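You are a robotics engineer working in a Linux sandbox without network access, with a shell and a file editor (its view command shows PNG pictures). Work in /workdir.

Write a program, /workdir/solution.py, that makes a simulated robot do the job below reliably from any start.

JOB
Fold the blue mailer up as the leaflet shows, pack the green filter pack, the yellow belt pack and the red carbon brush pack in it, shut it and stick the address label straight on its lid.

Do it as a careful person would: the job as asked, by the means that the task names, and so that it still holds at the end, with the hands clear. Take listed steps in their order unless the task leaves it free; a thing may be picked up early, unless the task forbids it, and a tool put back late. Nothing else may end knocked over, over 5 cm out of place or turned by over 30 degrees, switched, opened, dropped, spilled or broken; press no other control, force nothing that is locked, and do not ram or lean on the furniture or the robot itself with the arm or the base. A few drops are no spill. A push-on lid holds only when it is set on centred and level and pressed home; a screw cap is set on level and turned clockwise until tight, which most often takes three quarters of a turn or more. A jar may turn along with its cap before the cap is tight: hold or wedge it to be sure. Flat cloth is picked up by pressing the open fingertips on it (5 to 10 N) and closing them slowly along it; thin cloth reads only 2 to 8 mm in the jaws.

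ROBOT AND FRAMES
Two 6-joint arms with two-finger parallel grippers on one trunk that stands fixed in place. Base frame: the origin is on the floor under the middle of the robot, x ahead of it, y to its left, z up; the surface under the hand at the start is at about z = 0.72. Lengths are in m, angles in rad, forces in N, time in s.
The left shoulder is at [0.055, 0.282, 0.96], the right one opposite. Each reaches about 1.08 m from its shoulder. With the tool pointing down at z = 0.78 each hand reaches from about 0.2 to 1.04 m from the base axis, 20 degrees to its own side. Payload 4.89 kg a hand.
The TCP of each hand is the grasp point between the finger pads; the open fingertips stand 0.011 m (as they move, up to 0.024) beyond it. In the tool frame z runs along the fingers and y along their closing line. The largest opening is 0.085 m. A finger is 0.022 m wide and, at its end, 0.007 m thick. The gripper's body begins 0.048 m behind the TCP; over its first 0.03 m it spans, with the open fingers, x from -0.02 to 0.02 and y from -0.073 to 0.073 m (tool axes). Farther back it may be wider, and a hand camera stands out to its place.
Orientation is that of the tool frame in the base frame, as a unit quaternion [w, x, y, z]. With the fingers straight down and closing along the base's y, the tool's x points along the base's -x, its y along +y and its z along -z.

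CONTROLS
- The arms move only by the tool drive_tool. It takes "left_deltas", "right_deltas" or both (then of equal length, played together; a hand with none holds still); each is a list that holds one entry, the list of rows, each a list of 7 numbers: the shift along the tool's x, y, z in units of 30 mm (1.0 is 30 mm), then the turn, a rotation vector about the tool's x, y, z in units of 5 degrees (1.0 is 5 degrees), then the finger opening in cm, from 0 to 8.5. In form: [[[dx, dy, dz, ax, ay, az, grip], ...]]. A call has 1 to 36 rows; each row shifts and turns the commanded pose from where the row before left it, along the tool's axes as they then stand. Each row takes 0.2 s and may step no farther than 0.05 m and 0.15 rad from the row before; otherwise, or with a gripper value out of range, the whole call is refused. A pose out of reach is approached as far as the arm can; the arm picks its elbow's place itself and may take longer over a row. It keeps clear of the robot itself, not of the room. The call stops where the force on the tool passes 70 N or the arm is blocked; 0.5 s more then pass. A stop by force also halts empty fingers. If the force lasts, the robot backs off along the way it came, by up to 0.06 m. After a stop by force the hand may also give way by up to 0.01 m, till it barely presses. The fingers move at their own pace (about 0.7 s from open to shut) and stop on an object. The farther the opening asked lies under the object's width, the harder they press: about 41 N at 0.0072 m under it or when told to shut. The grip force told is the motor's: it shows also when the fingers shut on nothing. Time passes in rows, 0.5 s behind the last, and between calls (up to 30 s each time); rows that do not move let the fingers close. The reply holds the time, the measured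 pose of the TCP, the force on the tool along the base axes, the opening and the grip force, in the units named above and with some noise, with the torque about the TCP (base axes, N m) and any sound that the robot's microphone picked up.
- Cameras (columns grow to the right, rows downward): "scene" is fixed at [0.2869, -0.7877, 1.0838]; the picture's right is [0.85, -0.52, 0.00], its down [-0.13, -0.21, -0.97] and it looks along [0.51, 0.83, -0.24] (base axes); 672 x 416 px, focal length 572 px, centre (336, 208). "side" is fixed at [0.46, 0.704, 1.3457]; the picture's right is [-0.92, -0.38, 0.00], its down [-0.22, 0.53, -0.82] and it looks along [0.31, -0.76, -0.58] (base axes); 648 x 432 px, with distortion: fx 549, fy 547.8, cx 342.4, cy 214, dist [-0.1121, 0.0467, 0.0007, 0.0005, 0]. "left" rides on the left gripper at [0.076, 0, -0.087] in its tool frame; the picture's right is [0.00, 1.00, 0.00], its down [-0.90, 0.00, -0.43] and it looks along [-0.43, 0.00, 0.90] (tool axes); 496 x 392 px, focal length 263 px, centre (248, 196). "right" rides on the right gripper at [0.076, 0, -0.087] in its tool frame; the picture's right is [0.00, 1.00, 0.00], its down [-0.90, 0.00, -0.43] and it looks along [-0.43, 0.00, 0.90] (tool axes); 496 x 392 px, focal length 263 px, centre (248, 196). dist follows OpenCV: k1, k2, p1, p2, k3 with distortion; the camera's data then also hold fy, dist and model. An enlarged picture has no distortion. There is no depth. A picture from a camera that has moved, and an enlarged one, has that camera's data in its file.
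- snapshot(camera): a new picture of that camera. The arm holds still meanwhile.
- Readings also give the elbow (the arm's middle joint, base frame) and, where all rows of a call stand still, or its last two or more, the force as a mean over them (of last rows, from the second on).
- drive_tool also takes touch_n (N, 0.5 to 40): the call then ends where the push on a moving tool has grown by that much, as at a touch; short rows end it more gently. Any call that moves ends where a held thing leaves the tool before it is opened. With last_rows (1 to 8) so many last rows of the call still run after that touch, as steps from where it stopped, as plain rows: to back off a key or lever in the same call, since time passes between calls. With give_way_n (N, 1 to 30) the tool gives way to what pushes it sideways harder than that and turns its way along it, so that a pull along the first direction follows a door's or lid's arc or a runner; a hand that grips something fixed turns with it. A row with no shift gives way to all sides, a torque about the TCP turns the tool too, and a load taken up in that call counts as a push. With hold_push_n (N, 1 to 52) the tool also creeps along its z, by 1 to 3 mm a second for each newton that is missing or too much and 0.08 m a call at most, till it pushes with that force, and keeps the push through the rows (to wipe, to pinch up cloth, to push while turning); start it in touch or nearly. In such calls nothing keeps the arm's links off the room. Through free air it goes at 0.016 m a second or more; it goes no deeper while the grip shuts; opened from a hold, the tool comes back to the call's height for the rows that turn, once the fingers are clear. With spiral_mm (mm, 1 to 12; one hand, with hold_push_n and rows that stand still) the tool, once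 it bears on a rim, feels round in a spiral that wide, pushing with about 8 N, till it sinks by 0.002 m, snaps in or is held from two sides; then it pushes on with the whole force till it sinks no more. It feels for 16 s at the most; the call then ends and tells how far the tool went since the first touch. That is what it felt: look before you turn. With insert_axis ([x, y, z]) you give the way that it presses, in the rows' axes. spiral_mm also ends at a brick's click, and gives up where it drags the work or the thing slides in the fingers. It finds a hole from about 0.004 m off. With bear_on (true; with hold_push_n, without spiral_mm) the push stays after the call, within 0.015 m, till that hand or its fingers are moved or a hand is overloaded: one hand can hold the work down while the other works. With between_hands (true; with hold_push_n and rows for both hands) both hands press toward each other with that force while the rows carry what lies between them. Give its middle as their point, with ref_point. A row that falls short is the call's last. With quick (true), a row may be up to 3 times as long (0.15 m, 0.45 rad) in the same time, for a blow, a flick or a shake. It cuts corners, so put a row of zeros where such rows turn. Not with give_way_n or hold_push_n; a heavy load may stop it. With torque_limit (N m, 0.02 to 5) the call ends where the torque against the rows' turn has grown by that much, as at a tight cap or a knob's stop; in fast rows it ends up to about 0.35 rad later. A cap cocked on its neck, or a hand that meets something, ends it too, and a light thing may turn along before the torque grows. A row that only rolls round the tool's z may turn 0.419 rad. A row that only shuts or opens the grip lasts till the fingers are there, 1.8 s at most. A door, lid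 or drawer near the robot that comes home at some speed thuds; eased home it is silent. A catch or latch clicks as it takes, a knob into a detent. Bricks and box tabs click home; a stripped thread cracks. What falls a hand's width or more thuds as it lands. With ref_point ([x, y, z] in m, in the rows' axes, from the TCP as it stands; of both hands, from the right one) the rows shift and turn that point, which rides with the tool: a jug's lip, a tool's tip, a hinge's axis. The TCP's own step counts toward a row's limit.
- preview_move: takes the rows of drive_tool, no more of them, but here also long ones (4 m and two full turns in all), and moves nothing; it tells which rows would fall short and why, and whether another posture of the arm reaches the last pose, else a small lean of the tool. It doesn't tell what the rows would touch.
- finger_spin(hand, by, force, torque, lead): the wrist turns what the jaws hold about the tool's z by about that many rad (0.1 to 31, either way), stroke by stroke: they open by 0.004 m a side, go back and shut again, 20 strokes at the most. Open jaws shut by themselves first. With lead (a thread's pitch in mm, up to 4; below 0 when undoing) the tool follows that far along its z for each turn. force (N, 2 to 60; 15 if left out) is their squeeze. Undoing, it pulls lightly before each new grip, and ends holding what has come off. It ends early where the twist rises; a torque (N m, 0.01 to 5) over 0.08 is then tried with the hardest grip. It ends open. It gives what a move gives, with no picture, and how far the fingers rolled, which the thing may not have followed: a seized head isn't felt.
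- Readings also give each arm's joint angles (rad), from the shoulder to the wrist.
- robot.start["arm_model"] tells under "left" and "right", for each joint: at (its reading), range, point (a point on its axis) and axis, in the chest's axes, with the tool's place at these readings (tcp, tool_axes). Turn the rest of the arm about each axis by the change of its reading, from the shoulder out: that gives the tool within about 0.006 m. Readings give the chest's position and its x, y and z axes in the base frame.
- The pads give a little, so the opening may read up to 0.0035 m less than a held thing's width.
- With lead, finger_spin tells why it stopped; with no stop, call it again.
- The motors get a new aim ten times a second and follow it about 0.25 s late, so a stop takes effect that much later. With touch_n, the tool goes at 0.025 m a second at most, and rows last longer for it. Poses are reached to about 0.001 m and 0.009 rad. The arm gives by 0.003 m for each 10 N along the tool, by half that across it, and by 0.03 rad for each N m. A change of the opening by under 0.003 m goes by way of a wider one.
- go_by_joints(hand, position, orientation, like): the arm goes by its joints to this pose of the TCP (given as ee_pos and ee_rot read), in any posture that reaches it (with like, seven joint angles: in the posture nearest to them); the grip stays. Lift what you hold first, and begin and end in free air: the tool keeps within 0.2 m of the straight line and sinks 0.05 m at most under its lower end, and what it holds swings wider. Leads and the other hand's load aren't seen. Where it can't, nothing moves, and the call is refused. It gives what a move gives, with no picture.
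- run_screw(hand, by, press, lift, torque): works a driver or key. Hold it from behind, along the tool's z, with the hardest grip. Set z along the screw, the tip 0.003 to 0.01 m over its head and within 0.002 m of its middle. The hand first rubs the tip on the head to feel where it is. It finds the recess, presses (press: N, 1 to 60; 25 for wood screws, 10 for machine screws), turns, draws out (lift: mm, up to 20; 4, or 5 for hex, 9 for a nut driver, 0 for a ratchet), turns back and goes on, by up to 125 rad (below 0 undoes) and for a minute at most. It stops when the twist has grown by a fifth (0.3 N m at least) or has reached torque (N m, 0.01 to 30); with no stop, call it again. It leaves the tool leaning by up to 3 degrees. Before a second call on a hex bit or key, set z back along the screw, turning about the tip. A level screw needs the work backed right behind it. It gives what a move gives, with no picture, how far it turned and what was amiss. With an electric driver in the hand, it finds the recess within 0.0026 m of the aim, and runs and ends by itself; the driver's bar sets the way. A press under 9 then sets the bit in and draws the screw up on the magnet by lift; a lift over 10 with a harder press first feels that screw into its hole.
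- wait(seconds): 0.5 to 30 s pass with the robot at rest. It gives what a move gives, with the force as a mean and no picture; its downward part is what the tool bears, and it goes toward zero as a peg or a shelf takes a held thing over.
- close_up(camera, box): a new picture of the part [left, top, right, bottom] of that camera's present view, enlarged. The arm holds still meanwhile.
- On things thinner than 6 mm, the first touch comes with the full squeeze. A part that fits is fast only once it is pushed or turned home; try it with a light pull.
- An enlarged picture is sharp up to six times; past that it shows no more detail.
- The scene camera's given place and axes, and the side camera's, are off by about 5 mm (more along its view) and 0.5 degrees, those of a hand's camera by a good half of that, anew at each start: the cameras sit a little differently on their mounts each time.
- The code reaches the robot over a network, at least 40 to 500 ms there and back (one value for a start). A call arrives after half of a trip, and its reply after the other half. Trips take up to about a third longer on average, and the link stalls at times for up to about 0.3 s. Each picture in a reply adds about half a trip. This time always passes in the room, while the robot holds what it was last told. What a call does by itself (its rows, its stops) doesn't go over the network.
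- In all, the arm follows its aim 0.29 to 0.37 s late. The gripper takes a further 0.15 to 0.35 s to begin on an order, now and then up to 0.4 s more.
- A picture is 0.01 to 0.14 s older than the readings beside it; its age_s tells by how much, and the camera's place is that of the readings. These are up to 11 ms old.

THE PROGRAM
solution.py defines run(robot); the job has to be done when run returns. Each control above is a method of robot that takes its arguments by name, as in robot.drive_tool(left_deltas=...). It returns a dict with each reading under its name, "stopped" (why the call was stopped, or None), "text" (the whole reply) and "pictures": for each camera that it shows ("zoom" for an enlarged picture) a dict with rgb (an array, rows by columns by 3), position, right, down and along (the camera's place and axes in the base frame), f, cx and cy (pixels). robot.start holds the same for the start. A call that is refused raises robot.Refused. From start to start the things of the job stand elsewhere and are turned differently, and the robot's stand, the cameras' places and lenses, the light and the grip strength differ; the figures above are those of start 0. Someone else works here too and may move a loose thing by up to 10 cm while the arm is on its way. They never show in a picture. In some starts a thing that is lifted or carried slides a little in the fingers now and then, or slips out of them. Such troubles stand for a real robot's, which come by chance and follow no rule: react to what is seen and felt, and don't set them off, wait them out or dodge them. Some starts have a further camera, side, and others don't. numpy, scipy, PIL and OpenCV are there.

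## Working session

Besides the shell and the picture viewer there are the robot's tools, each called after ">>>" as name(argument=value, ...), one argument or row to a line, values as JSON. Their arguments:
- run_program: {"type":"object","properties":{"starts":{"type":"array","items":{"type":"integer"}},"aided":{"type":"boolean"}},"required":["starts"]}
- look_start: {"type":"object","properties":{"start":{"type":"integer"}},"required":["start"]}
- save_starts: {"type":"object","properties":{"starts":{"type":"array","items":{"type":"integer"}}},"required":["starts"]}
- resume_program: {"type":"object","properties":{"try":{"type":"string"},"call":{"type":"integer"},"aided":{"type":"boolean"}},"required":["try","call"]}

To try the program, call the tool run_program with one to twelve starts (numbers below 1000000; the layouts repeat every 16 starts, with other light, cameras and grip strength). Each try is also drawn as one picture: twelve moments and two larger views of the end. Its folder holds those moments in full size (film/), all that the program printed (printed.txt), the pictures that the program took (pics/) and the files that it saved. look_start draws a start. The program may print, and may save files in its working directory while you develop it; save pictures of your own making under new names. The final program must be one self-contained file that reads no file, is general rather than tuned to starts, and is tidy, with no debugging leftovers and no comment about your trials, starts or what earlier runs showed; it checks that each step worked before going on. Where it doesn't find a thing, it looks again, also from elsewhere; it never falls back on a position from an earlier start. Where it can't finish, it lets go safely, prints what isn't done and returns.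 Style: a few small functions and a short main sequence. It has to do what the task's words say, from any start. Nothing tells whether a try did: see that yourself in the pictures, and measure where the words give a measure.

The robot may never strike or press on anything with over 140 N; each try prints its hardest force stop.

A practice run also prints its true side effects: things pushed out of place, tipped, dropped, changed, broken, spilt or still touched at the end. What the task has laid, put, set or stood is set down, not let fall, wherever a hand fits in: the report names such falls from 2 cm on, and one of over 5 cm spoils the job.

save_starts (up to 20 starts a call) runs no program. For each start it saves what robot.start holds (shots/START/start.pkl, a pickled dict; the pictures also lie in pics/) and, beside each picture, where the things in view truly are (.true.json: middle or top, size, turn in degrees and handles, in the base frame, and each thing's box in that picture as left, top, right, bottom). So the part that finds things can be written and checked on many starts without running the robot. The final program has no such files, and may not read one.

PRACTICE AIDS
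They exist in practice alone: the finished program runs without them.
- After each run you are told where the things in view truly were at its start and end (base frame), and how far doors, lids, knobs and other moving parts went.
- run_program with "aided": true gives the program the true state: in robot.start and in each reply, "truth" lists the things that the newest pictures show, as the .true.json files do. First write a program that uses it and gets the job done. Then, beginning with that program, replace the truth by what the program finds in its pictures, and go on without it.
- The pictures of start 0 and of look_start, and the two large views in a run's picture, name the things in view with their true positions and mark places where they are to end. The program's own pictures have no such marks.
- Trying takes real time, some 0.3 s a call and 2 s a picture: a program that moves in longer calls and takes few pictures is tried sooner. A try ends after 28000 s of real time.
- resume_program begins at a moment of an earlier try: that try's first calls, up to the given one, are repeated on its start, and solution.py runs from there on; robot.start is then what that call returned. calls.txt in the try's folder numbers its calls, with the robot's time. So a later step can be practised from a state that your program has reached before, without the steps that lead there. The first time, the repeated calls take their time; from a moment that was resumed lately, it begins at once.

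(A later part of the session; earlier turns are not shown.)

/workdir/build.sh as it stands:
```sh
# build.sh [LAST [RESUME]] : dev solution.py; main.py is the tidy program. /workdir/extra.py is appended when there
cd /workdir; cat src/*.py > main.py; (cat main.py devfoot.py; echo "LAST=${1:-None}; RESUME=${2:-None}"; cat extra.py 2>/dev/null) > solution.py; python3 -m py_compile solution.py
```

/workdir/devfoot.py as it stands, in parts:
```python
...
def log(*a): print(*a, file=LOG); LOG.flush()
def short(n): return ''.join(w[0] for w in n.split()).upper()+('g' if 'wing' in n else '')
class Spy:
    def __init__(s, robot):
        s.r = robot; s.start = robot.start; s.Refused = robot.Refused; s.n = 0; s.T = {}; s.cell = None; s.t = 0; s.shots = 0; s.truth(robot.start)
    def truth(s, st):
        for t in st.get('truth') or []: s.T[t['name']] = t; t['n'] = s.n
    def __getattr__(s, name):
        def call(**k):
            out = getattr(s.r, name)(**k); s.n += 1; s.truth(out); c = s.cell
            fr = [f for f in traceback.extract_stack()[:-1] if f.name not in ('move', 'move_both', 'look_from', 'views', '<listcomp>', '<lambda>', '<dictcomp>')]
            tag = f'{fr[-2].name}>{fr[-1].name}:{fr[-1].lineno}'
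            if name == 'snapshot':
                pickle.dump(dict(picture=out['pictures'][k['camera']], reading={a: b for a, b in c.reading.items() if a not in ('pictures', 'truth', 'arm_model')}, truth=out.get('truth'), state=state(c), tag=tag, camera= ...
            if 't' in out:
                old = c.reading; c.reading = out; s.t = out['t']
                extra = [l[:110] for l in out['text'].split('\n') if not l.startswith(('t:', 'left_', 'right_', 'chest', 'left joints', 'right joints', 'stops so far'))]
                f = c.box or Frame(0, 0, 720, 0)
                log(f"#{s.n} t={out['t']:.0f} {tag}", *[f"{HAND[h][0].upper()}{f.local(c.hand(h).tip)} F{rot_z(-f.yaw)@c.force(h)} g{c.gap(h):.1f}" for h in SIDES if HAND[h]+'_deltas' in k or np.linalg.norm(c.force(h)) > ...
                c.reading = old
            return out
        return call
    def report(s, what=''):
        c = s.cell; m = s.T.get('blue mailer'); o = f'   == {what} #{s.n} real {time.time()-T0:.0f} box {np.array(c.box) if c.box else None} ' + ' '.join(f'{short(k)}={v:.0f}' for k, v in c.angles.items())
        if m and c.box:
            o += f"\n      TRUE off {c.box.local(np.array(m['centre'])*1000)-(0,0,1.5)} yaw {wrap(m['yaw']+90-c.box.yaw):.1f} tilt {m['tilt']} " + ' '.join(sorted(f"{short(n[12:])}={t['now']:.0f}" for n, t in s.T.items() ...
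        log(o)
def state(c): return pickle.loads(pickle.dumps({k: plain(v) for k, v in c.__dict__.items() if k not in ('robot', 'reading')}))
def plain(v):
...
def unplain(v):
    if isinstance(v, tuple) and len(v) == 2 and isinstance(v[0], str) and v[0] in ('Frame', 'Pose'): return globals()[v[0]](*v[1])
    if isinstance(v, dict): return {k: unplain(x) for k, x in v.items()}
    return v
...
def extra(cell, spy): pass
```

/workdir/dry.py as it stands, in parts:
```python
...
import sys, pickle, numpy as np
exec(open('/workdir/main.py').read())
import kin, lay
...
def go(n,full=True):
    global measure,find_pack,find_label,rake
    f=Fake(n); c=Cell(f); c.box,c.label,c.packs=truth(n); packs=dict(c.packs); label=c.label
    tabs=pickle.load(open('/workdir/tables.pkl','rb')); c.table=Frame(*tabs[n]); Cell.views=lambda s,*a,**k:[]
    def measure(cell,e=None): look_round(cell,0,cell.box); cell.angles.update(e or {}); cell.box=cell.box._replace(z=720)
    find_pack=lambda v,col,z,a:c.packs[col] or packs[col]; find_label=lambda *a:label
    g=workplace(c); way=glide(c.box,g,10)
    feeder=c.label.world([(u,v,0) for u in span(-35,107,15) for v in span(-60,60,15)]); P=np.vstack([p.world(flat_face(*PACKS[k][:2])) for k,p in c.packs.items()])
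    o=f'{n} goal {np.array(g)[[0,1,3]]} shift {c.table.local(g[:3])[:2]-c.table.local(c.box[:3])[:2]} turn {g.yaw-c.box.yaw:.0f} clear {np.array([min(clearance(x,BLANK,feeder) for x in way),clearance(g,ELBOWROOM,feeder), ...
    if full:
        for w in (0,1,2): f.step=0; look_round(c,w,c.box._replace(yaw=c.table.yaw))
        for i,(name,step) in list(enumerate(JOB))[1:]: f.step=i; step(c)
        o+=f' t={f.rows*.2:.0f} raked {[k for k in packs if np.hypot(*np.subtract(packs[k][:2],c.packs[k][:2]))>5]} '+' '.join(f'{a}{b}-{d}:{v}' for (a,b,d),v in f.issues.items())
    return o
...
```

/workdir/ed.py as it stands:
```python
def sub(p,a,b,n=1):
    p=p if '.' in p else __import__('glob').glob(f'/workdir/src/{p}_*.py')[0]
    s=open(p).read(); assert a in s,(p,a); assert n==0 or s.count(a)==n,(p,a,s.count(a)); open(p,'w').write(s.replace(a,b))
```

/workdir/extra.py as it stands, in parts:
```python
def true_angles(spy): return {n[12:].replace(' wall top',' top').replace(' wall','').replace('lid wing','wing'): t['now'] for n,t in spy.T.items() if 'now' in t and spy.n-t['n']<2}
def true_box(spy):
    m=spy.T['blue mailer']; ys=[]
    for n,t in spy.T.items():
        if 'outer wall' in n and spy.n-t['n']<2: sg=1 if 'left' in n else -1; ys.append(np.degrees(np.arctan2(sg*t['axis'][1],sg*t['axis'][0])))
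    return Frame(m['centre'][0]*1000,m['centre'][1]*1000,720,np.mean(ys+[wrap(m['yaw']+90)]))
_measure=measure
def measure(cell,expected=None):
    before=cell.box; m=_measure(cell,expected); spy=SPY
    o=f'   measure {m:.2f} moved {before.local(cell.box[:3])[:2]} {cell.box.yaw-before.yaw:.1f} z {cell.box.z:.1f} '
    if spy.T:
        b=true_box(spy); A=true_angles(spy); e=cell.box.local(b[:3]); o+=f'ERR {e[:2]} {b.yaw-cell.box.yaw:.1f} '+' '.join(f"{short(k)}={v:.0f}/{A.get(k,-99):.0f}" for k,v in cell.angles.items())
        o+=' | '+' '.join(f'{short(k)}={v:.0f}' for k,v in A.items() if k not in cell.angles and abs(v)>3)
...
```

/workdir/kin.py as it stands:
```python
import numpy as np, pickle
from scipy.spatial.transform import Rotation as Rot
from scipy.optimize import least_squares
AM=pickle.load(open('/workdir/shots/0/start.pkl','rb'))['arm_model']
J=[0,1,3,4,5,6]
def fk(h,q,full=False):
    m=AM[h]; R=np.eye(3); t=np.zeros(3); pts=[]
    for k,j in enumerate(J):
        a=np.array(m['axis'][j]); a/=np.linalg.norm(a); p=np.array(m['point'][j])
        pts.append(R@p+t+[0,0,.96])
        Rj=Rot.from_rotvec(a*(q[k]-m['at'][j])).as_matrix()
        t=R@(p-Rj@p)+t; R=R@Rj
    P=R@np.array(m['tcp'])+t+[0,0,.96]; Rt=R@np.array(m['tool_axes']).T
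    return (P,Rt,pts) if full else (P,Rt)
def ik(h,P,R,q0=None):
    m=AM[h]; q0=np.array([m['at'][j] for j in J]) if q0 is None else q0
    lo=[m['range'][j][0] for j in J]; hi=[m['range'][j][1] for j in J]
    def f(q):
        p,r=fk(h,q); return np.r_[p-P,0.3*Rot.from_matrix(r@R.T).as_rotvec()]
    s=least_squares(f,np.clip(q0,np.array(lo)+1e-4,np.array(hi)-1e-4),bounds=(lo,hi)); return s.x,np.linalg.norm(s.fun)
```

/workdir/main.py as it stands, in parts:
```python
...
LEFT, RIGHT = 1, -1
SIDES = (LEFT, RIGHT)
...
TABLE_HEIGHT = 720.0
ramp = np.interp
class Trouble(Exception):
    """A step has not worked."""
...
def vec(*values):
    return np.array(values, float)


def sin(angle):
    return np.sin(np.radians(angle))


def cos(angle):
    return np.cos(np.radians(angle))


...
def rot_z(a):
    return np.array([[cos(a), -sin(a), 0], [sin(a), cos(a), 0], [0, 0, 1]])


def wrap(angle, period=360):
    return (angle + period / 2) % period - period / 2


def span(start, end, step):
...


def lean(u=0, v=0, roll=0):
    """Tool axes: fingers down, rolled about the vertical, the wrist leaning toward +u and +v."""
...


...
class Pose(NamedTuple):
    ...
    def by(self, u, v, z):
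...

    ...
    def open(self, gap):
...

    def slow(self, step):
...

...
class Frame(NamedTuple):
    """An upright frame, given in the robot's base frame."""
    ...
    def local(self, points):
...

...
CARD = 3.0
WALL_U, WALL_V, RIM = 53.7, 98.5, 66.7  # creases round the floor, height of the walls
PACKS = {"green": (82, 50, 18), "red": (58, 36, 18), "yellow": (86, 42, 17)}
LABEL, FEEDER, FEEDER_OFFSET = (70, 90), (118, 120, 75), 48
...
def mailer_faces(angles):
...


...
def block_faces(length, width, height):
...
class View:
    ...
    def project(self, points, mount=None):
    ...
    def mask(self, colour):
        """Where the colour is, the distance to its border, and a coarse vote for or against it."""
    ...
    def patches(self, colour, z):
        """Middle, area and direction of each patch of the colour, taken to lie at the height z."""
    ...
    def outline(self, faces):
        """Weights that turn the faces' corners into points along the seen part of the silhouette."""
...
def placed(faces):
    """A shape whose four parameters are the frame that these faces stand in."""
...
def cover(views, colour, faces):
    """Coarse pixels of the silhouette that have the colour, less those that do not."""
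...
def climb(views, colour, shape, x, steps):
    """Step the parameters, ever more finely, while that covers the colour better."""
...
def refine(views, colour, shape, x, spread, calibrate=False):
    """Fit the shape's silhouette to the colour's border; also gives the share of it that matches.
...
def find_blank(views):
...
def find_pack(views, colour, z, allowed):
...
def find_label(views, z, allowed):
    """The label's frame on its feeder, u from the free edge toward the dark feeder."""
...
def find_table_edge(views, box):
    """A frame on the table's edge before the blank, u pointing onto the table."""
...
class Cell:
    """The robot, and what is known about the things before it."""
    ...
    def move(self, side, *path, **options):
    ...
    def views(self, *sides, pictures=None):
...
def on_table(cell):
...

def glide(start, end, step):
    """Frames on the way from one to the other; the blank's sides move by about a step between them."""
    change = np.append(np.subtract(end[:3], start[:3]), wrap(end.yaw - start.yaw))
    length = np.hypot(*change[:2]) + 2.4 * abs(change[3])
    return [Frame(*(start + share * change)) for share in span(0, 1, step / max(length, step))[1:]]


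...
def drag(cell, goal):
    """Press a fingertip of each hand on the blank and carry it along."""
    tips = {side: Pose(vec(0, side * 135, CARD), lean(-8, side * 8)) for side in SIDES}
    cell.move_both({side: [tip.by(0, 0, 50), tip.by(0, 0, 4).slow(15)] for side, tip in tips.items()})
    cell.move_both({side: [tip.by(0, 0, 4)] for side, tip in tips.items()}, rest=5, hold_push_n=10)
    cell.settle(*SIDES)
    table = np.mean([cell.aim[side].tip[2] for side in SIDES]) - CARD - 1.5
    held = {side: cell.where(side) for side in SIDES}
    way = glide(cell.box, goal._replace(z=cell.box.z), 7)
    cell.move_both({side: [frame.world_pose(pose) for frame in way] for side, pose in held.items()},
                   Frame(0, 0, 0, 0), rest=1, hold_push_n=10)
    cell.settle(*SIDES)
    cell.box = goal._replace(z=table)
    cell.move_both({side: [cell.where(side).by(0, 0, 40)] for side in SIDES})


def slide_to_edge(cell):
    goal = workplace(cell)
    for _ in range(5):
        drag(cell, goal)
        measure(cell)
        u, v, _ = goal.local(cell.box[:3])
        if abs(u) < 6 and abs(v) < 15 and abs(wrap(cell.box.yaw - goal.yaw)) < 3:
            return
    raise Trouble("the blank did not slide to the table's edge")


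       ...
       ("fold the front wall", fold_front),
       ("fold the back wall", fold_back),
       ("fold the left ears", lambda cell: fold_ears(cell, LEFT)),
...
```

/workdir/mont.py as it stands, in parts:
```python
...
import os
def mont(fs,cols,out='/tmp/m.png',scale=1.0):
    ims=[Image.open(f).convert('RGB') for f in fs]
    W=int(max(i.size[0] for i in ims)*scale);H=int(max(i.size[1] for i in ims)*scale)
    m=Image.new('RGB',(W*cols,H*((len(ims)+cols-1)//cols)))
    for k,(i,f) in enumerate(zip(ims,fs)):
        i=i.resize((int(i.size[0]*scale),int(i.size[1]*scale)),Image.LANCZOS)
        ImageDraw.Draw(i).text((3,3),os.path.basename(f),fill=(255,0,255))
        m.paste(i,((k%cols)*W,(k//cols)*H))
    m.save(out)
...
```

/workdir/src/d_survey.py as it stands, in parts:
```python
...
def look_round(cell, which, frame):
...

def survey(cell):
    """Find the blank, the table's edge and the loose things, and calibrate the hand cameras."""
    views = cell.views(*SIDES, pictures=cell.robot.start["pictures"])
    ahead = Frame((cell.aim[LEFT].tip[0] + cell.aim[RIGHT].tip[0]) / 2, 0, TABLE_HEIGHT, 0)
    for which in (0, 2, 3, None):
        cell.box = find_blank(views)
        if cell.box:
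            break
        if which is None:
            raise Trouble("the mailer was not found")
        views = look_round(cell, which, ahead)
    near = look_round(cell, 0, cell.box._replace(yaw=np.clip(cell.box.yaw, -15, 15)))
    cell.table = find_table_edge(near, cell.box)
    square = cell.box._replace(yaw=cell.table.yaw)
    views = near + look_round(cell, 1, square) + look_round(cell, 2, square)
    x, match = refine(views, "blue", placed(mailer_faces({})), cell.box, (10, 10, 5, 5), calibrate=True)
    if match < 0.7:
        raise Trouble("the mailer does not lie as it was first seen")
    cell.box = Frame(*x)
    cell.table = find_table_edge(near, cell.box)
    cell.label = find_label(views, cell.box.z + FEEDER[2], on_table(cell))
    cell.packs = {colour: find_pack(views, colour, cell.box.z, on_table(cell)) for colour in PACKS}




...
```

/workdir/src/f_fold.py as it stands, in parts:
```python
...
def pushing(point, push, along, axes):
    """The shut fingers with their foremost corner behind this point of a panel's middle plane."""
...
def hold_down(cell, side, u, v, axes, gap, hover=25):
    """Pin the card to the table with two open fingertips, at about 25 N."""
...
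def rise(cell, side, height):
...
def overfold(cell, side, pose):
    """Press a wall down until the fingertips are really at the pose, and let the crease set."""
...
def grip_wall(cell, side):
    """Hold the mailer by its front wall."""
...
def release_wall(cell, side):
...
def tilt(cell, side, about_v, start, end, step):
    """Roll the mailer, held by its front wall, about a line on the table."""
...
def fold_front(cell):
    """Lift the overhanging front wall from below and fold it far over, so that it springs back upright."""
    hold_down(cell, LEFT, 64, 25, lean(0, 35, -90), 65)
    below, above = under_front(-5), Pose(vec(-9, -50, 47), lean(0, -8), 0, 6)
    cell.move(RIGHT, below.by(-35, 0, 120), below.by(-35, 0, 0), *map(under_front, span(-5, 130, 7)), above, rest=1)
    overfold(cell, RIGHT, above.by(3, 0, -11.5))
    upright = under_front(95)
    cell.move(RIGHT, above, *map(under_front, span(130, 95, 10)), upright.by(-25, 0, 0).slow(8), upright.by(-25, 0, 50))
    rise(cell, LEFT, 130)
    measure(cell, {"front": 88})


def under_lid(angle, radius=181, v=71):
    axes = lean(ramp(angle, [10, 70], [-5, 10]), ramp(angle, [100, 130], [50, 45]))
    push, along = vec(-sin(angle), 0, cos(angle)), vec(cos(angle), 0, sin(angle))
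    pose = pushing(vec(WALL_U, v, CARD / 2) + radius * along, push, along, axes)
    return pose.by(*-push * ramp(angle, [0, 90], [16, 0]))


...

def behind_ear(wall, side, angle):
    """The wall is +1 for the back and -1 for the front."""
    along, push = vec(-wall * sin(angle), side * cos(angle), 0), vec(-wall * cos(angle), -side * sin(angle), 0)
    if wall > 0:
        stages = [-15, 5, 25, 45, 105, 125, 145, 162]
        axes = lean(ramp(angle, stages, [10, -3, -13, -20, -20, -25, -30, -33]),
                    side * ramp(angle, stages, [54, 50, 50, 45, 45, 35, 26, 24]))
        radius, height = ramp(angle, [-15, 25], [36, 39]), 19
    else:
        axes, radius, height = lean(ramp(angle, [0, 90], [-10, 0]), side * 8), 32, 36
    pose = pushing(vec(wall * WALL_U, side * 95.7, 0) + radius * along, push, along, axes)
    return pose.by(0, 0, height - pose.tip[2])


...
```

```bash
cd /workdir && cat > off.py <<'E'
"""offline access to snapshots: views(run_dir) -> list of (n, tag, View, snap)"""
import sys, pickle, glob, os, time, numpy as np
exec(open('/workdir/main.py').read())
src=open('/workdir/devfoot.py').read(); exec(src[src.index('def short'):src.index('class Spy')]); exec(src[src.index('def state'):src.index('def run')])
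exec(open('/workdir/extra.py').read().split('_measure=')[0])
np.set_printoptions(precision=1, suppress=True, linewidth=200)
def load(f,mounts=None):
    d=pickle.load(open(f,'rb')); c=Cell.__new__(Cell); c.__dict__.update(unplain(d['state'])); c.reading=d['reading']
    if mounts: c.mounts=mounts
    side=1 if d['camera']=='left' else -1; d['cell']=c
    d['view']=lambda:c.views(side,pictures={d['camera']:d['picture']})[0]; d['n']=int(f[-7:-4]); return d
def snaps(run,mounts=None): return [load(f,mounts) for f in sorted(glob.glob(f'/workdir/runs/{run}/snap_*.pkl'))]
def pairs(S,key='measure'): return [(a,b) for a,b in zip(S,S[1:]) if b['n']==a['n']+1 and key in a['tag'] and a['camera']=='left' and b['camera']=='right']
class Tr:
    def __init__(s,*ds):
        s.n=0; s.T={t['name']:{**t,'n':0} for d in ds for t in d['truth'] or []}
def overlay(view,faces,col=(255,255,0)):
    im=(view.rgb*255).astype('u1').copy(); im[view.seen==0]//=2
    P=view.project(view.outline(faces)@np.vstack(faces))
    for p in P: cv2.circle(im,(int(p[0]),int(p[1])),1,col,-1)
    return im
def sheet(ims,cols,scale=1,out='/tmp/m.png'):
    ims=[cv2.resize(i,None,fx=scale,fy=scale,interpolation=cv2.INTER_AREA) for i in ims]; ims+=[ims[0]*0]*(-len(ims)%cols)
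    cv2.imwrite(out,np.vstack([np.hstack(ims[i:i+cols]) for i in range(0,len(ims),cols)])[...,::-1])
E
python3 - <<'E'
from ed import sub
sub('extra.py','''def true_angles(spy): return {n[12:].replace(' wall top',' top').replace(' wall','').replace('lid wing','wing'): t['now'] for n,t in spy.T.items() if 'now' in t and spy.n-t['n']<2}
''','''def true_angles(spy):
    T={n[12:].replace(' wall top',' top').replace(' wall','').replace('lid wing','wing').replace(' flap',''): t for n,t in spy.T.items() if 'now' in t and spy.n-t['n']<2}
    A={k:t['now'] for k,t in T.items()}; b=true_box(spy)
    def el(k,sg):
        a=rot_z(-b.yaw)@T[k]['axis']*(1 if 'left' in k else -1)*sg; return np.degrees(np.arctan2(a[2],a[0]*sg))
    for k in T:
        for w,sg in (('front',-1),('back',1)):
            if w+' ear' in k and w not in A: A[w]=el(k,sg)
    for k in T:
        if 'wing' in k and 'lid' not in A and 'back' in A: A['lid']=wrap(el(k,1)-A['back'])
    return A
''')
E
cat > /tmp/a.py <<'E'
exec(open('/workdir/off.py').read())
ims=[]
for r in ('056_start6','056_start14'):
    S=snaps(r); a,b=pairs(S)[-1]; t=Tr(a,b); A=true_angles(t); print(A)
    for d in (a,b): ims.append(overlay(d['view'](),placed(mailer_faces(A))(true_box(t))))
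S=snaps('056_start6'); print(S[-1]['cell'].packs)
sheet(ims,2,0.8)
E
python3 /tmp/a.py
```

```text
{'right wing': 0.5, 'left wing': 0.0, 'tuck': 0.6, 'right front ear': -24.7, 'left front ear': -24.7, 'lid': 1.5, 'right back ear': -16.3, 'left back ear': -15.0, 'left inner': 0.1, 'right inner': 0.4, 'front': np.float64(85.42885323739515), 'back': np.float64(87.71078385012335)}
{'right front ear': -17.2, 'left front ear': -17.2, 'right wing': 1.1, 'right inner': 0.1, 'right top': -0.2, 'left inner': -0.0, 'left top': 0.4, 'right outer': 0.0, 'left outer': 0.0, 'right back ear': 0.2, 'front': np.float64(87.72113238093542), 'back': np.float64(41.22555822015308), 'lid': np.float64(0.37791908483180237)}
{'green': None, 'red': Frame(x=np.float64(935.0407324863868), y=np.float64(281.95655948682895), z=np.float64(719.1777572416007), yaw=np.float64(51.86695316876535)), 'yellow': Frame(x=np.float64(862.3263326273222), y=np.float64(362.49895378705213), z=np.float64(719.0869807876056), yaw=np.float64(-1.7685530922608734))}
```

View /tmp/m.png

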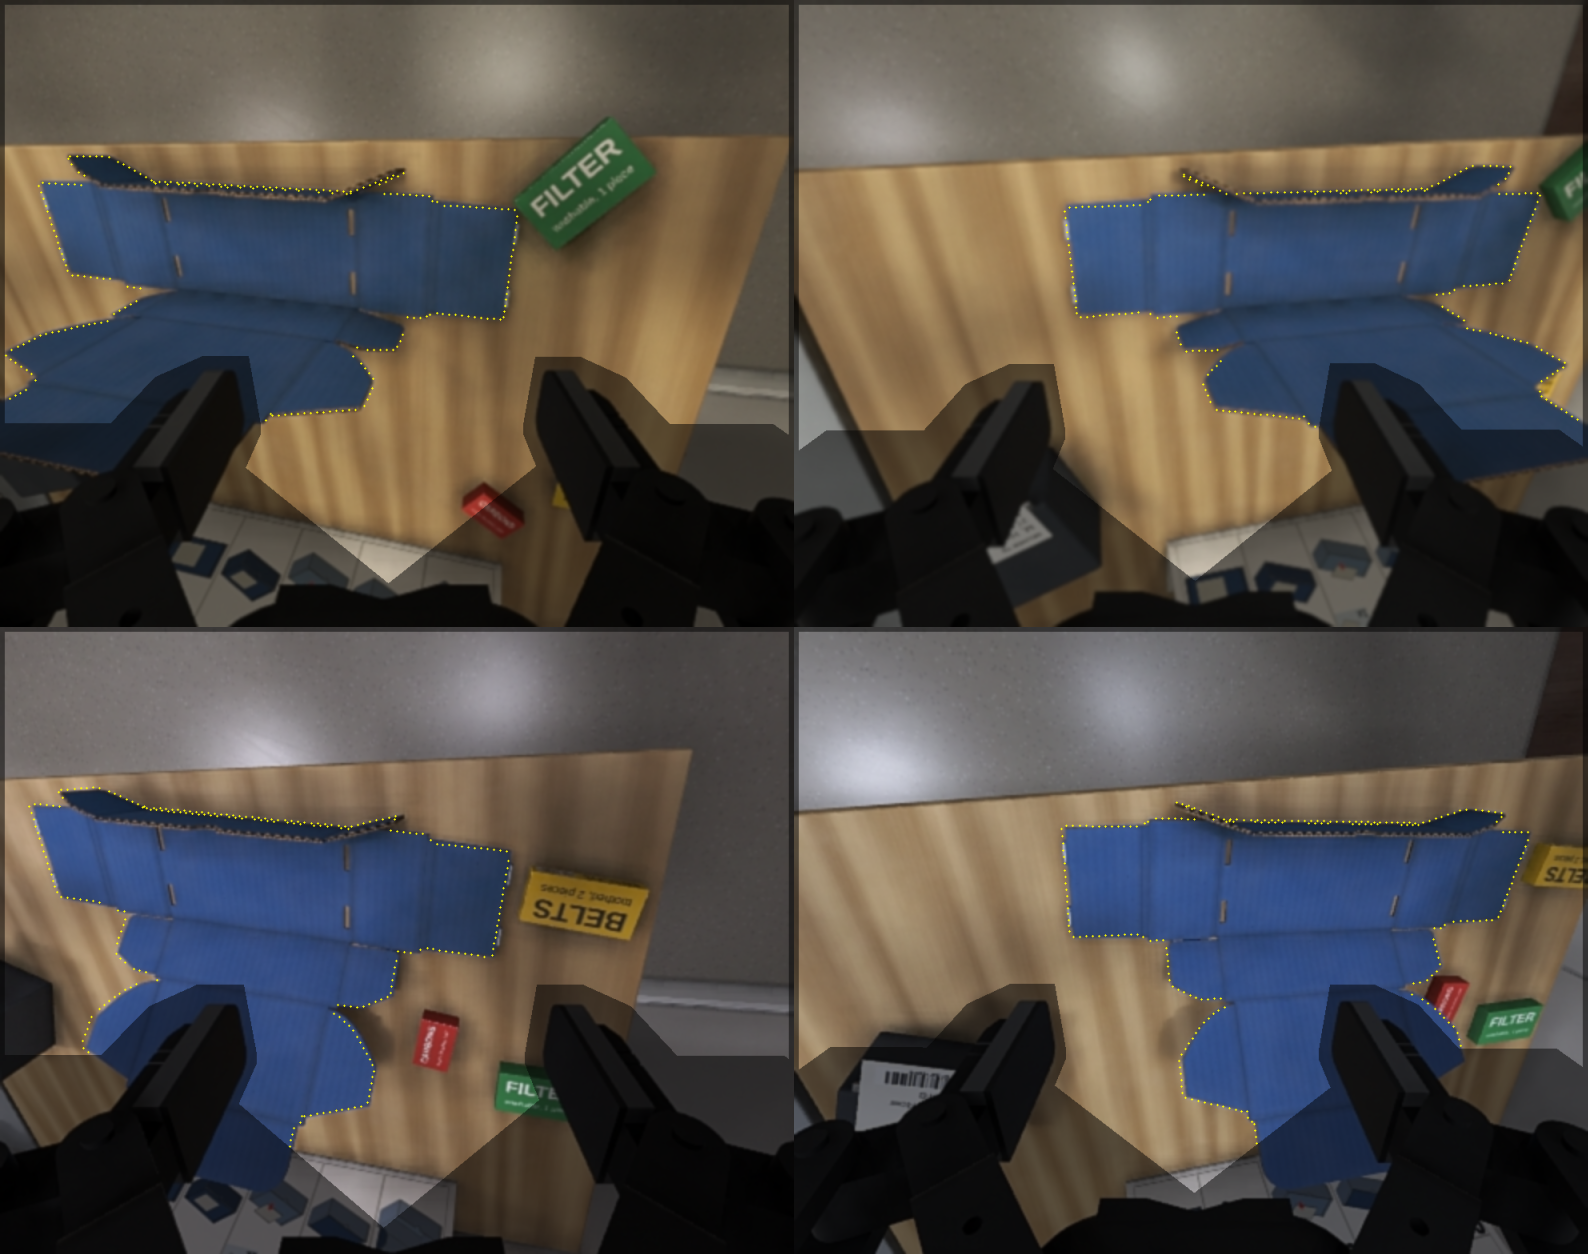

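```bash
cd /workdir && cat > /tmp/a.py <<'E'
exec(open('/workdir/off.py').read())
S=snaps('056_start6'); V=[d['view']() for d in S[:6]]; c=S[6]['cell']
for v in V: print([(np.array(m),round(a)) for m,a,_ in v.patches('green',738)])
for fr in (Frame(637,298,720,144),):
    F=block_faces(82,50,18)
    for v in V: print(refine([v],'green',placed(F),fr,(10,10,.5,10)))
    print(refine(V,'green',placed(F),fr,(10,10,.5,10)))
sheet([np.hstack([overlay(v,placed(F)(fr)),np.dstack([v.mask('green')[0]*255]*3)]) for v in V[::2]],1,0.5)
E
python3 /tmp/a.py
```

```text
[(array([646. , 288.4]), 641)]
[(array([649.1, 263. ]), 2085)]
[(array([635.2, 301.3]), 2083)]
[(array([650.6, 280.5]), 3003)]
[]
[]Traceback (most recent call last):
  File "/tmp/a.py", line 6, in <module>
    for v in V: print(refine([v],'green',placed(F),fr,(10,10,.5,10)))
                      ~~~~~~^^^^^^^^^^^^^^^^^^^^^^^^^^^^^^^^^^^^^^^^
  File "<string>", line 339, in refine
numpy._core._exceptions._UFuncOutputCastingError: Cannot cast ufunc 'subtract' output from dtype('float64') to dtype('int64') with casting rule 'same_kind'
```

View /tmp/m.png

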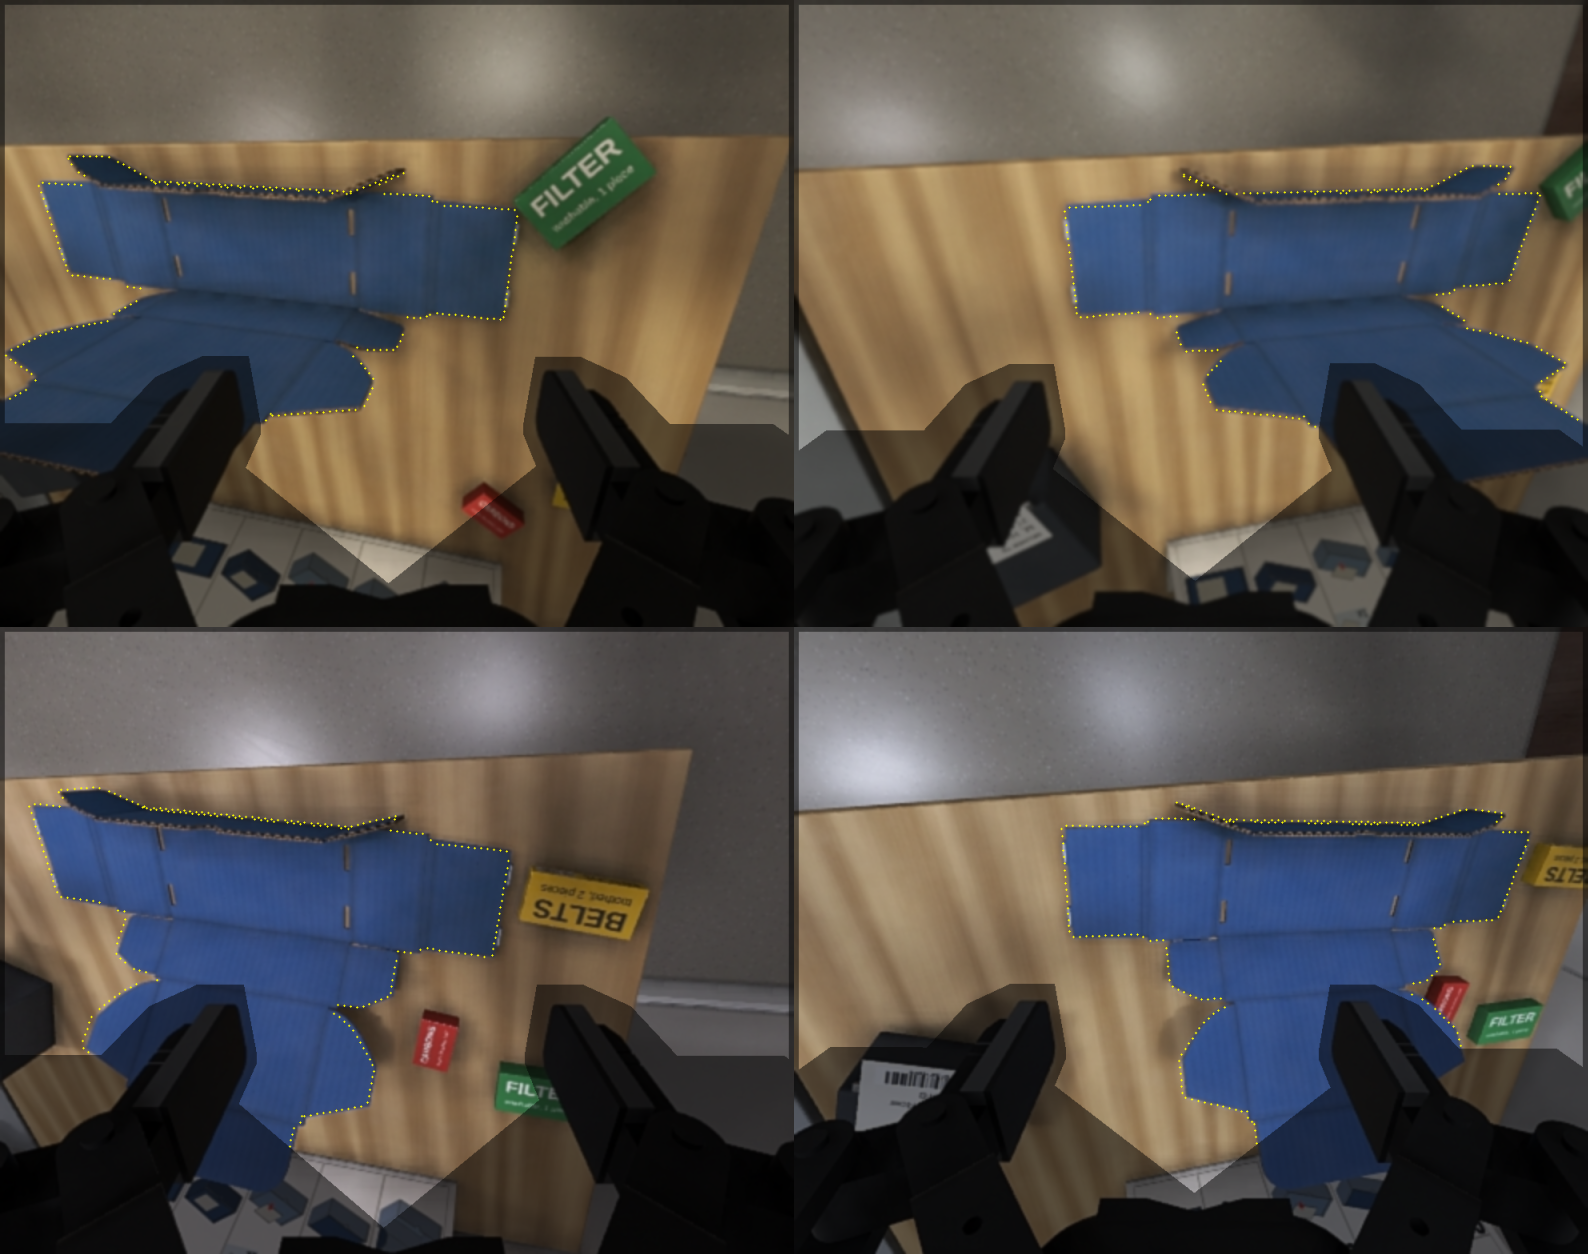

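```bash
cd /workdir && sed -i 's/Frame(637,298,720,144)/Frame(637.,298.,720.,144.)/; s/for v in V\[::2\]\],1,0.5/for v in V[:4]],2,0.35/' /tmp/a.py && rm /tmp/m.png; python3 /tmp/a.py
```

```text
[(array([646. , 288.4]), 641)]
[(array([649.1, 263. ]), 2085)]
[(array([635.2, 301.3]), 2083)]
[(array([650.6, 280.5]), 3003)]
[]
[]
(array([632.5, 296.8, 720. , 143.5]), np.float64(0.8))
(array([636.6, 301.1, 720. , 143.8]), np.float64(1.0))
(array([632.6, 300.6, 720. , 143.8]), np.float64(0.7592592592592593))
(array([632.1, 305.2, 720. , 142.8]), np.float64(1.0))
(array([637., 298., 720., 144.]), np.float64(0.0))
(array([637., 298., 720., 144.]), np.float64(0.0))
(array([635.4, 297.5, 720. , 143.5]), np.float64(0.6783216783216783))
```

View /tmp/m.png

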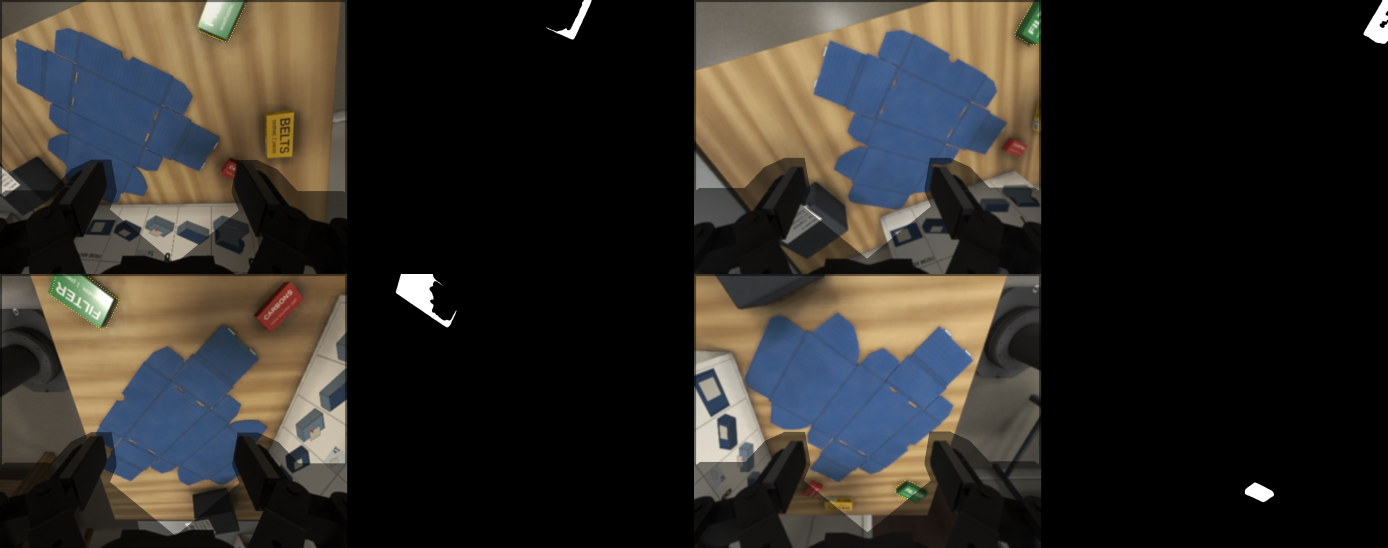

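```bash
cd /workdir && python3 - <<'E'
from ed import sub
sub('b','''            mask = ((abs(wrap(h - hue)) <= slack) & (s >= pale) & (s <= strong) & (v >= dark)).astype(np.uint8)
            mask = cv2.morphologyEx(mask, cv2.MORPH_CLOSE, cv2.getStructuringElement(cv2.MORPH_ELLIPSE, (9, 9)))
            if colour != "blue":
                cv2.drawContours(mask, cv2.findContours(mask, cv2.RETR_EXTERNAL, cv2.CHAIN_APPROX_NONE)[0], -1, 1, -1)
''','''            mask = closed((abs(wrap(h - hue)) <= slack) & (s >= pale) & (s <= strong) & (v >= dark))
            if colour in PACKS:
                mask = with_glare(mask, (v > 0.85) & ((s < 0.15) | (abs(wrap(h - hue - 5)) <= 0.7 * slack)))
            elif colour == "white":
                cv2.drawContours(mask, contours(mask), -1, 1, -1)
''')
sub('b','''class View:
''','''def contours(mask):
    return cv2.findContours(mask, cv2.RETR_EXTERNAL, cv2.CHAIN_APPROX_SIMPLE)[0]


def closed(mask):
    return cv2.morphologyEx(mask.astype(np.uint8), cv2.MORPH_CLOSE, cv2.getStructuringElement(cv2.MORPH_ELLIPSE, (9, 9)))


def with_glare(mask, glare):
    """Convex patches of the mask, each joined by the glare that borders on it."""
    joined = closed(mask | (glare & (cv2.distanceTransform(1 - mask, cv2.DIST_L2, 3) < 120)))
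    count, labels = cv2.connectedComponents(joined)
    coloured = np.bincount(labels[mask > 0], minlength=count) > 100 + 0.1 * np.bincount(labels.ravel())
    filled = np.zeros_like(mask)
    for contour in contours(coloured[labels].astype(np.uint8)):
        cv2.fillConvexPoly(filled, cv2.convexHull(contour), 1)
    return filled


class View:
''')
sub('b','for contour in cv2.findContours(self.mask(colour)[0] * self.seen, cv2.RETR_EXTERNAL, cv2.CHAIN_APPROX_SIMPLE)[0]:','for contour in contours(self.mask(colour)[0] * self.seen):')
sub('b','x = guess.copy()','x = guess.astype(float)')
E
./build.sh 4; cat > /tmp/a.py <<'E'
exec(open('/workdir/off.py').read())
N={'green':'green filter pack','red':'red carbon brush pack','yellow':'yellow belt pack'}
def one(r):
    S=snaps(r); m={1:np.zeros(6),-1:np.zeros(6)}; S=snaps(r,m); V=[d['view']() for d in S if 'survey' in d['tag']]; t=Tr(*S[:6]); b=true_box(t); c=S[4]['cell']
    o=r+' '
    def packs(V): return [p and np.round(p.local(np.array(t.T[N[k]]['centre'])*1000)[:2]) for k in N for p in [find_pack(V,k,720,on_table(c))]]
    o+=f'packs {packs(V[:2]+V[4:])} '
    x,match=refine(V,'blue',placed(mailer_faces({})),b._replace(z=719.7),(10,10,0.1,5),calibrate=True)
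    o+=f'cal {Frame(*x).local(b[:3])[:2]} {x[3]-b.yaw:.1f}'
    for a,d in pairs(S):
        t2=Tr(a,d); A=true_angles(t2); b2=true_box(t2); x,match=refine([a['view'](),d['view']()],'blue',placed(mailer_faces(A)),b2._replace(z=719.7),(10,10,.1,5)); o+=f' | {Frame(*x).local(b2[:3])[:2]} {match:.2f}'
    return o
from multiprocessing import Pool
print(*Pool(2).map(one,[os.path.basename(p) for p in sorted(glob.glob('runs/05[56]*'))]),sep='\n')
E
time python3 /tmp/a.py | sed 's/array//g'
```

```text
055_start1 packs [([-1.,  1.]), ([-2.,  3.]), ([2., 1.])] cal [0.5 1.1] 0.1
055_start11 packs [([-0.,  1.]), ([-0.,  2.]), ([-0., -1.])] cal [0.  0.2] 0.2
055_start12 packs [([ 0., -2.]), None, ([-3.,  0.])] cal [-0.  -0.7] 0.1
055_start14 packs [([-1., -3.]), ([-1.,  1.]), ([-3., -3.])] cal [-0.4 -1.2] -0.2
055_start2 packs [([-1.,  2.]), ([-1.,  3.]), ([-1.,  2.])] cal [0.6 1. ] 0.0
055_start8 packs [([-3.,  5.]), ([-2., -3.]), ([-4., -1.])] cal [ 0.4 -0.1] 0.0
056_start11 packs [([ 0., -0.]), ([1., 4.]), ([-1., -1.])] cal [-0.2  0.3] 0.2 | [0.8 0.5] 0.93 | [0.7 0.6] 0.93 | [0.1 0.4] 0.93 | [-0.8  0. ] 0.86 | [-0.7  0.5] 0.75
056_start14 packs [([-1., -3.]), ([-3.,  1.]), ([-2., -2.])] cal [-0.5 -1.3] -0.2 | [ 0.1 -0.8] 0.95 | [ 0.2 -0.5] 0.95 | [ 0.2 -1.5] 0.95 | [-1.1 -1.5] 0.89 | [-1.4 -1.6] 0.86
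056_start2 packs [([-1.,  2.]), ([-1.,  3.]), ([-1.,  2.])] cal [0.5 0.9] -0.0 | [ 0.4 -0.1] 0.95 | [0.6 0.5] 0.95 | [ 1.3 -0.1] 0.95 | [0.1 0.3] 0.88 | [-0.1  0.4] 0.90
056_start6 packs [([-1., -2.]), ([ 5., -1.]), ([-5., -3.])] cal [1.3 0.3] 0.1 | [ 1.8 -0.1] 0.94 | [ 1.9 -0.5] 0.95 | [ 2.2 -0.3] 0.94 | [2.2 0.1] 0.95 | [ 1.1 -0.5] 0.89 | [0.9 0.2] 0.87
real	0m14.001s
user	0m22.262s
sys	0m1.806s
```

```bash
cd /workdir && python3 - <<'E'
from ed import sub
s=open('src/f_fold.py').read()
a=s.index('def under_lid'); b=s.index('def behind_ear')
s=s[:a]+'''def under_lid(angle, radius=181, v=60):
    axes = lean(ramp(angle, [10, 70], [-5, 10]), ramp(angle, [100, 130], [50, 45]))
    push, along = vec(-sin(angle), 0, cos(angle)), vec(cos(angle), 0, sin(angle))
    pose = pushing(vec(WALL_U, v, CARD / 2) + radius * along, push, along, axes)
    return pose.by(*-push * ramp(angle, [0, 90], [16, 0]))


def raise_lid(cell):
    """Tilt the blank to get a finger under the tuck, and swing the lid up on the back wall."""
    under, out = under_lid(16, v=64), under_lid(35, v=150)
    cell.move(LEFT, Pose(vec(100, 150, 130), under.axes), under.by(0, 70, 90))
    grip_wall(cell, RIGHT)
    tilt(cell, RIGHT, -165, 0, 17, 3)
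    cell.move(LEFT, under.by(0, 50, 0), under.slow(12), rest=1)
    tilt(cell, RIGHT, -165, 17, 0, 3)
    release_wall(cell, RIGHT)
    hold_down(cell, RIGHT, -8, -20, lean(-13), 80, hover=85)
    cell.move(LEFT, *[under_lid(angle, v=ramp(angle, [16, 45], [64, 56])) for angle in span(16, 94, 6)], rest=4)
    cell.move(LEFT, *[under_lid(angle, v=56) for angle in span(94, 35, 12)], out, out.by(-80, 50, 80))
    rise(cell, RIGHT, 100)
    measure(cell, {"back": 55})


def fold_back(cell):
    """Fold the back wall far over; the finger moves down from the tuck onto the wall itself."""
    hold_down(cell, RIGHT, 0, -215, lean(0, 0, 90), 65)
    behind = [under_lid(angle) for angle in span(cell.angles["back"] - 15, 70, 8)]
    over = [*map(under_lid, span(70, 132, 6)), *[under_lid(133, r, ramp(r, [76, 165], [30, 60])) for r in span(181, 76, 18)]]
    cell.move(LEFT, behind[0].by(-50, 130, 70), behind[0].by(0, 80, 0), *behind, *over, rest=1)
    overfold(cell, LEFT, under_lid(152, 60, 30))
    cell.move(LEFT, *over[::-1], over[0].by(0, 70, 20), over[0].by(-100, 140, 20))
    rise(cell, RIGHT, 110)
    measure(cell, {"back": 86, "left back ear": -15, "right back ear": -15})


'''+s[b:]
open('src/f_fold.py','w').write(s)
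sub('f','measure(cell, {"front": 88})','measure(cell, {"front": 87, "left front ear": -15, "right front ear": -15})')
sub('z','''       ("fold the back wall", fold_back),''','''       ("raise the lid", raise_lid),
       ("fold the back wall", fold_back),''')
sub('e','''    for _ in range(5):
        drag(cell, goal)
        measure(cell)
''','''    for excess in (0, 0.6, 0.6, 0.6, 0.3, 0.3):  # the card lags behind the fingers
        drag(cell, between(cell.box, goal, 1 + excess))
        measure(cell)
''')
sub('e','''            return
''','''            calibrate(cell, look_round(cell, 0, cell.box) + look_round(cell, 1, cell.box), 0.1)
            return
''')
sub('e','''def glide(start, end, step):
    """Frames on the way from one to the other; the blank's sides move by about a step between them."""
    change = np.append(np.subtract(end[:3], start[:3]), wrap(end.yaw - start.yaw))
    length = np.hypot(*change[:2]) + 2.4 * abs(change[3])
    return [Frame(*(start + share * change)) for share in span(0, 1, step / max(length, step))[1:]]
''','''def between(start, end, share):
    return Frame(*(start + share * vec(end.x - start.x, end.y - start.y, 0, wrap(end.yaw - start.yaw))))


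def glide(start, end, step):
    """Frames on the way from one to the other; the blank's sides move by about a step between them."""
    length = np.hypot(end.x - start.x, end.y - start.y) + 2.4 * abs(wrap(end.yaw - start.yaw))
    return [between(start, end, share) for share in span(0, 1, step / max(length, step))[1:]]
''')
sub('e','glide(cell.box, goal._replace(z=cell.box.z), 7)','glide(cell.box, goal, 7)')
s=open('src/d_survey.py').read()
s=s[:s.index('def survey')]+'''def locate_blank(cell, views):
    ahead = Frame((cell.aim[LEFT].tip[0] + cell.aim[RIGHT].tip[0]) / 2, 0, TABLE_HEIGHT, 0)
    for which in (0, 2, 3, None):
        cell.box = find_blank(views)
        if cell.box:
            return
        if which is not None:
            views = look_round(cell, which, ahead)
    raise Trouble("the mailer was not found")


def calibrate(cell, views, height_spread):
    """Fit the flat blank's place together with the way the hand cameras sit on their mounts."""
    x, match = refine(views, "blue", placed(mailer_faces({})), cell.box, (10, 10, height_spread, 5), calibrate=True)
    if match < 0.7:
        raise Trouble("the mailer does not lie as it was first seen")
    cell.box = Frame(*x)


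def survey(cell):
    """Find the blank, the table's edge and the loose things."""
    locate_blank(cell, cell.views(*SIDES, pictures=cell.robot.start["pictures"]))
    near = look_round(cell, 0, cell.box._replace(yaw=np.clip(cell.box.yaw, -15, 15)))
    square = cell.box._replace(yaw=find_table_edge(near, cell.box).yaw)
    views = near + look_round(cell, 1, square) + look_round(cell, 2, square)
    calibrate(cell, views, 1)
    cell.table = find_table_edge(near, cell.box)
    for _ in range(2):
        cell.label = cell.label or find_label(views, cell.box.z + FEEDER[2], on_table(cell))
        cell.packs = {colour: cell.packs.get(colour) or find_pack(views, colour, cell.box.z, on_table(cell)) for colour in PACKS}
        if cell.label and all(cell.packs.values()):
            return
        views = look_round(cell, 3, square)
    raise Trouble("the label or a pack was not found")


def measure(cell, expected=None):
    """Bring the hands up and fit the mailer's place and its creases to what their cameras see.

    The creases that have just been worked on are tried at all angles, not only the expected ones.
    """
    views = look_round(cell, 0, cell.box)
    cell.angles.update(expected or {})
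    names = list(cell.angles)

    def shape(x):
        return placed(mailer_faces(dict(zip(names, x[4:]))))(x[:4])

    x = vec(*cell.box, *cell.angles.values())
    for _ in range(2):
        for name, angle in (expected or {}).items():
            trials = [x + (trial - x) * (np.arange(len(x)) == 4 + names.index(name)) for trial in (angle, *range(-20, 111, 10))]
            x = max(trials, key=lambda t: cover(views, "blue", shape(t)) - 0.3 * abs(t[4 + names.index(name)] - angle))
        _, x = climb(views, "blue", shape, x, (2, 2, 0, 1, *[0] * len(names)))
    x, match = refine(views, "blue", shape, x, (10, 10, 0.1, 5, *[5] * len(names)))
    cell.box, cell.angles = Frame(*x[:4]), dict(zip(names, x[4:]))
    return match
'''
open('src/d_survey.py','w').write(s)
sub('dry.py','global measure,','global calibrate,measure,')
sub('dry.py','    find_pack=lambda','    calibrate=lambda *a:0; find_pack=lambda')
E
./build.sh 9; python3 dry.py 15 11 8 7
```

```text
15 goal [700. -86.  -5.] shift [-13. -30.] turn -16 clear [41. 15.  9. 25.] t=506 raked ['red', 'yellow'] 3l-j2:3
11 goal [ 609. -117.   40.] shift [-35.  20.] turn 27 clear [51. 19. 22. 22.] t=498 raked [] 
8 goal [743.  -5.   0.] shift [-21. -60.] turn 6 clear [ 40.  89.  74. 108.] t=496 raked ['yellow'] 
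7 goal [599. 120.  -0.] shift [-97.  60.] turn -10 clear [ 5. 10. 15. 15.] t=487 raked [] 
```

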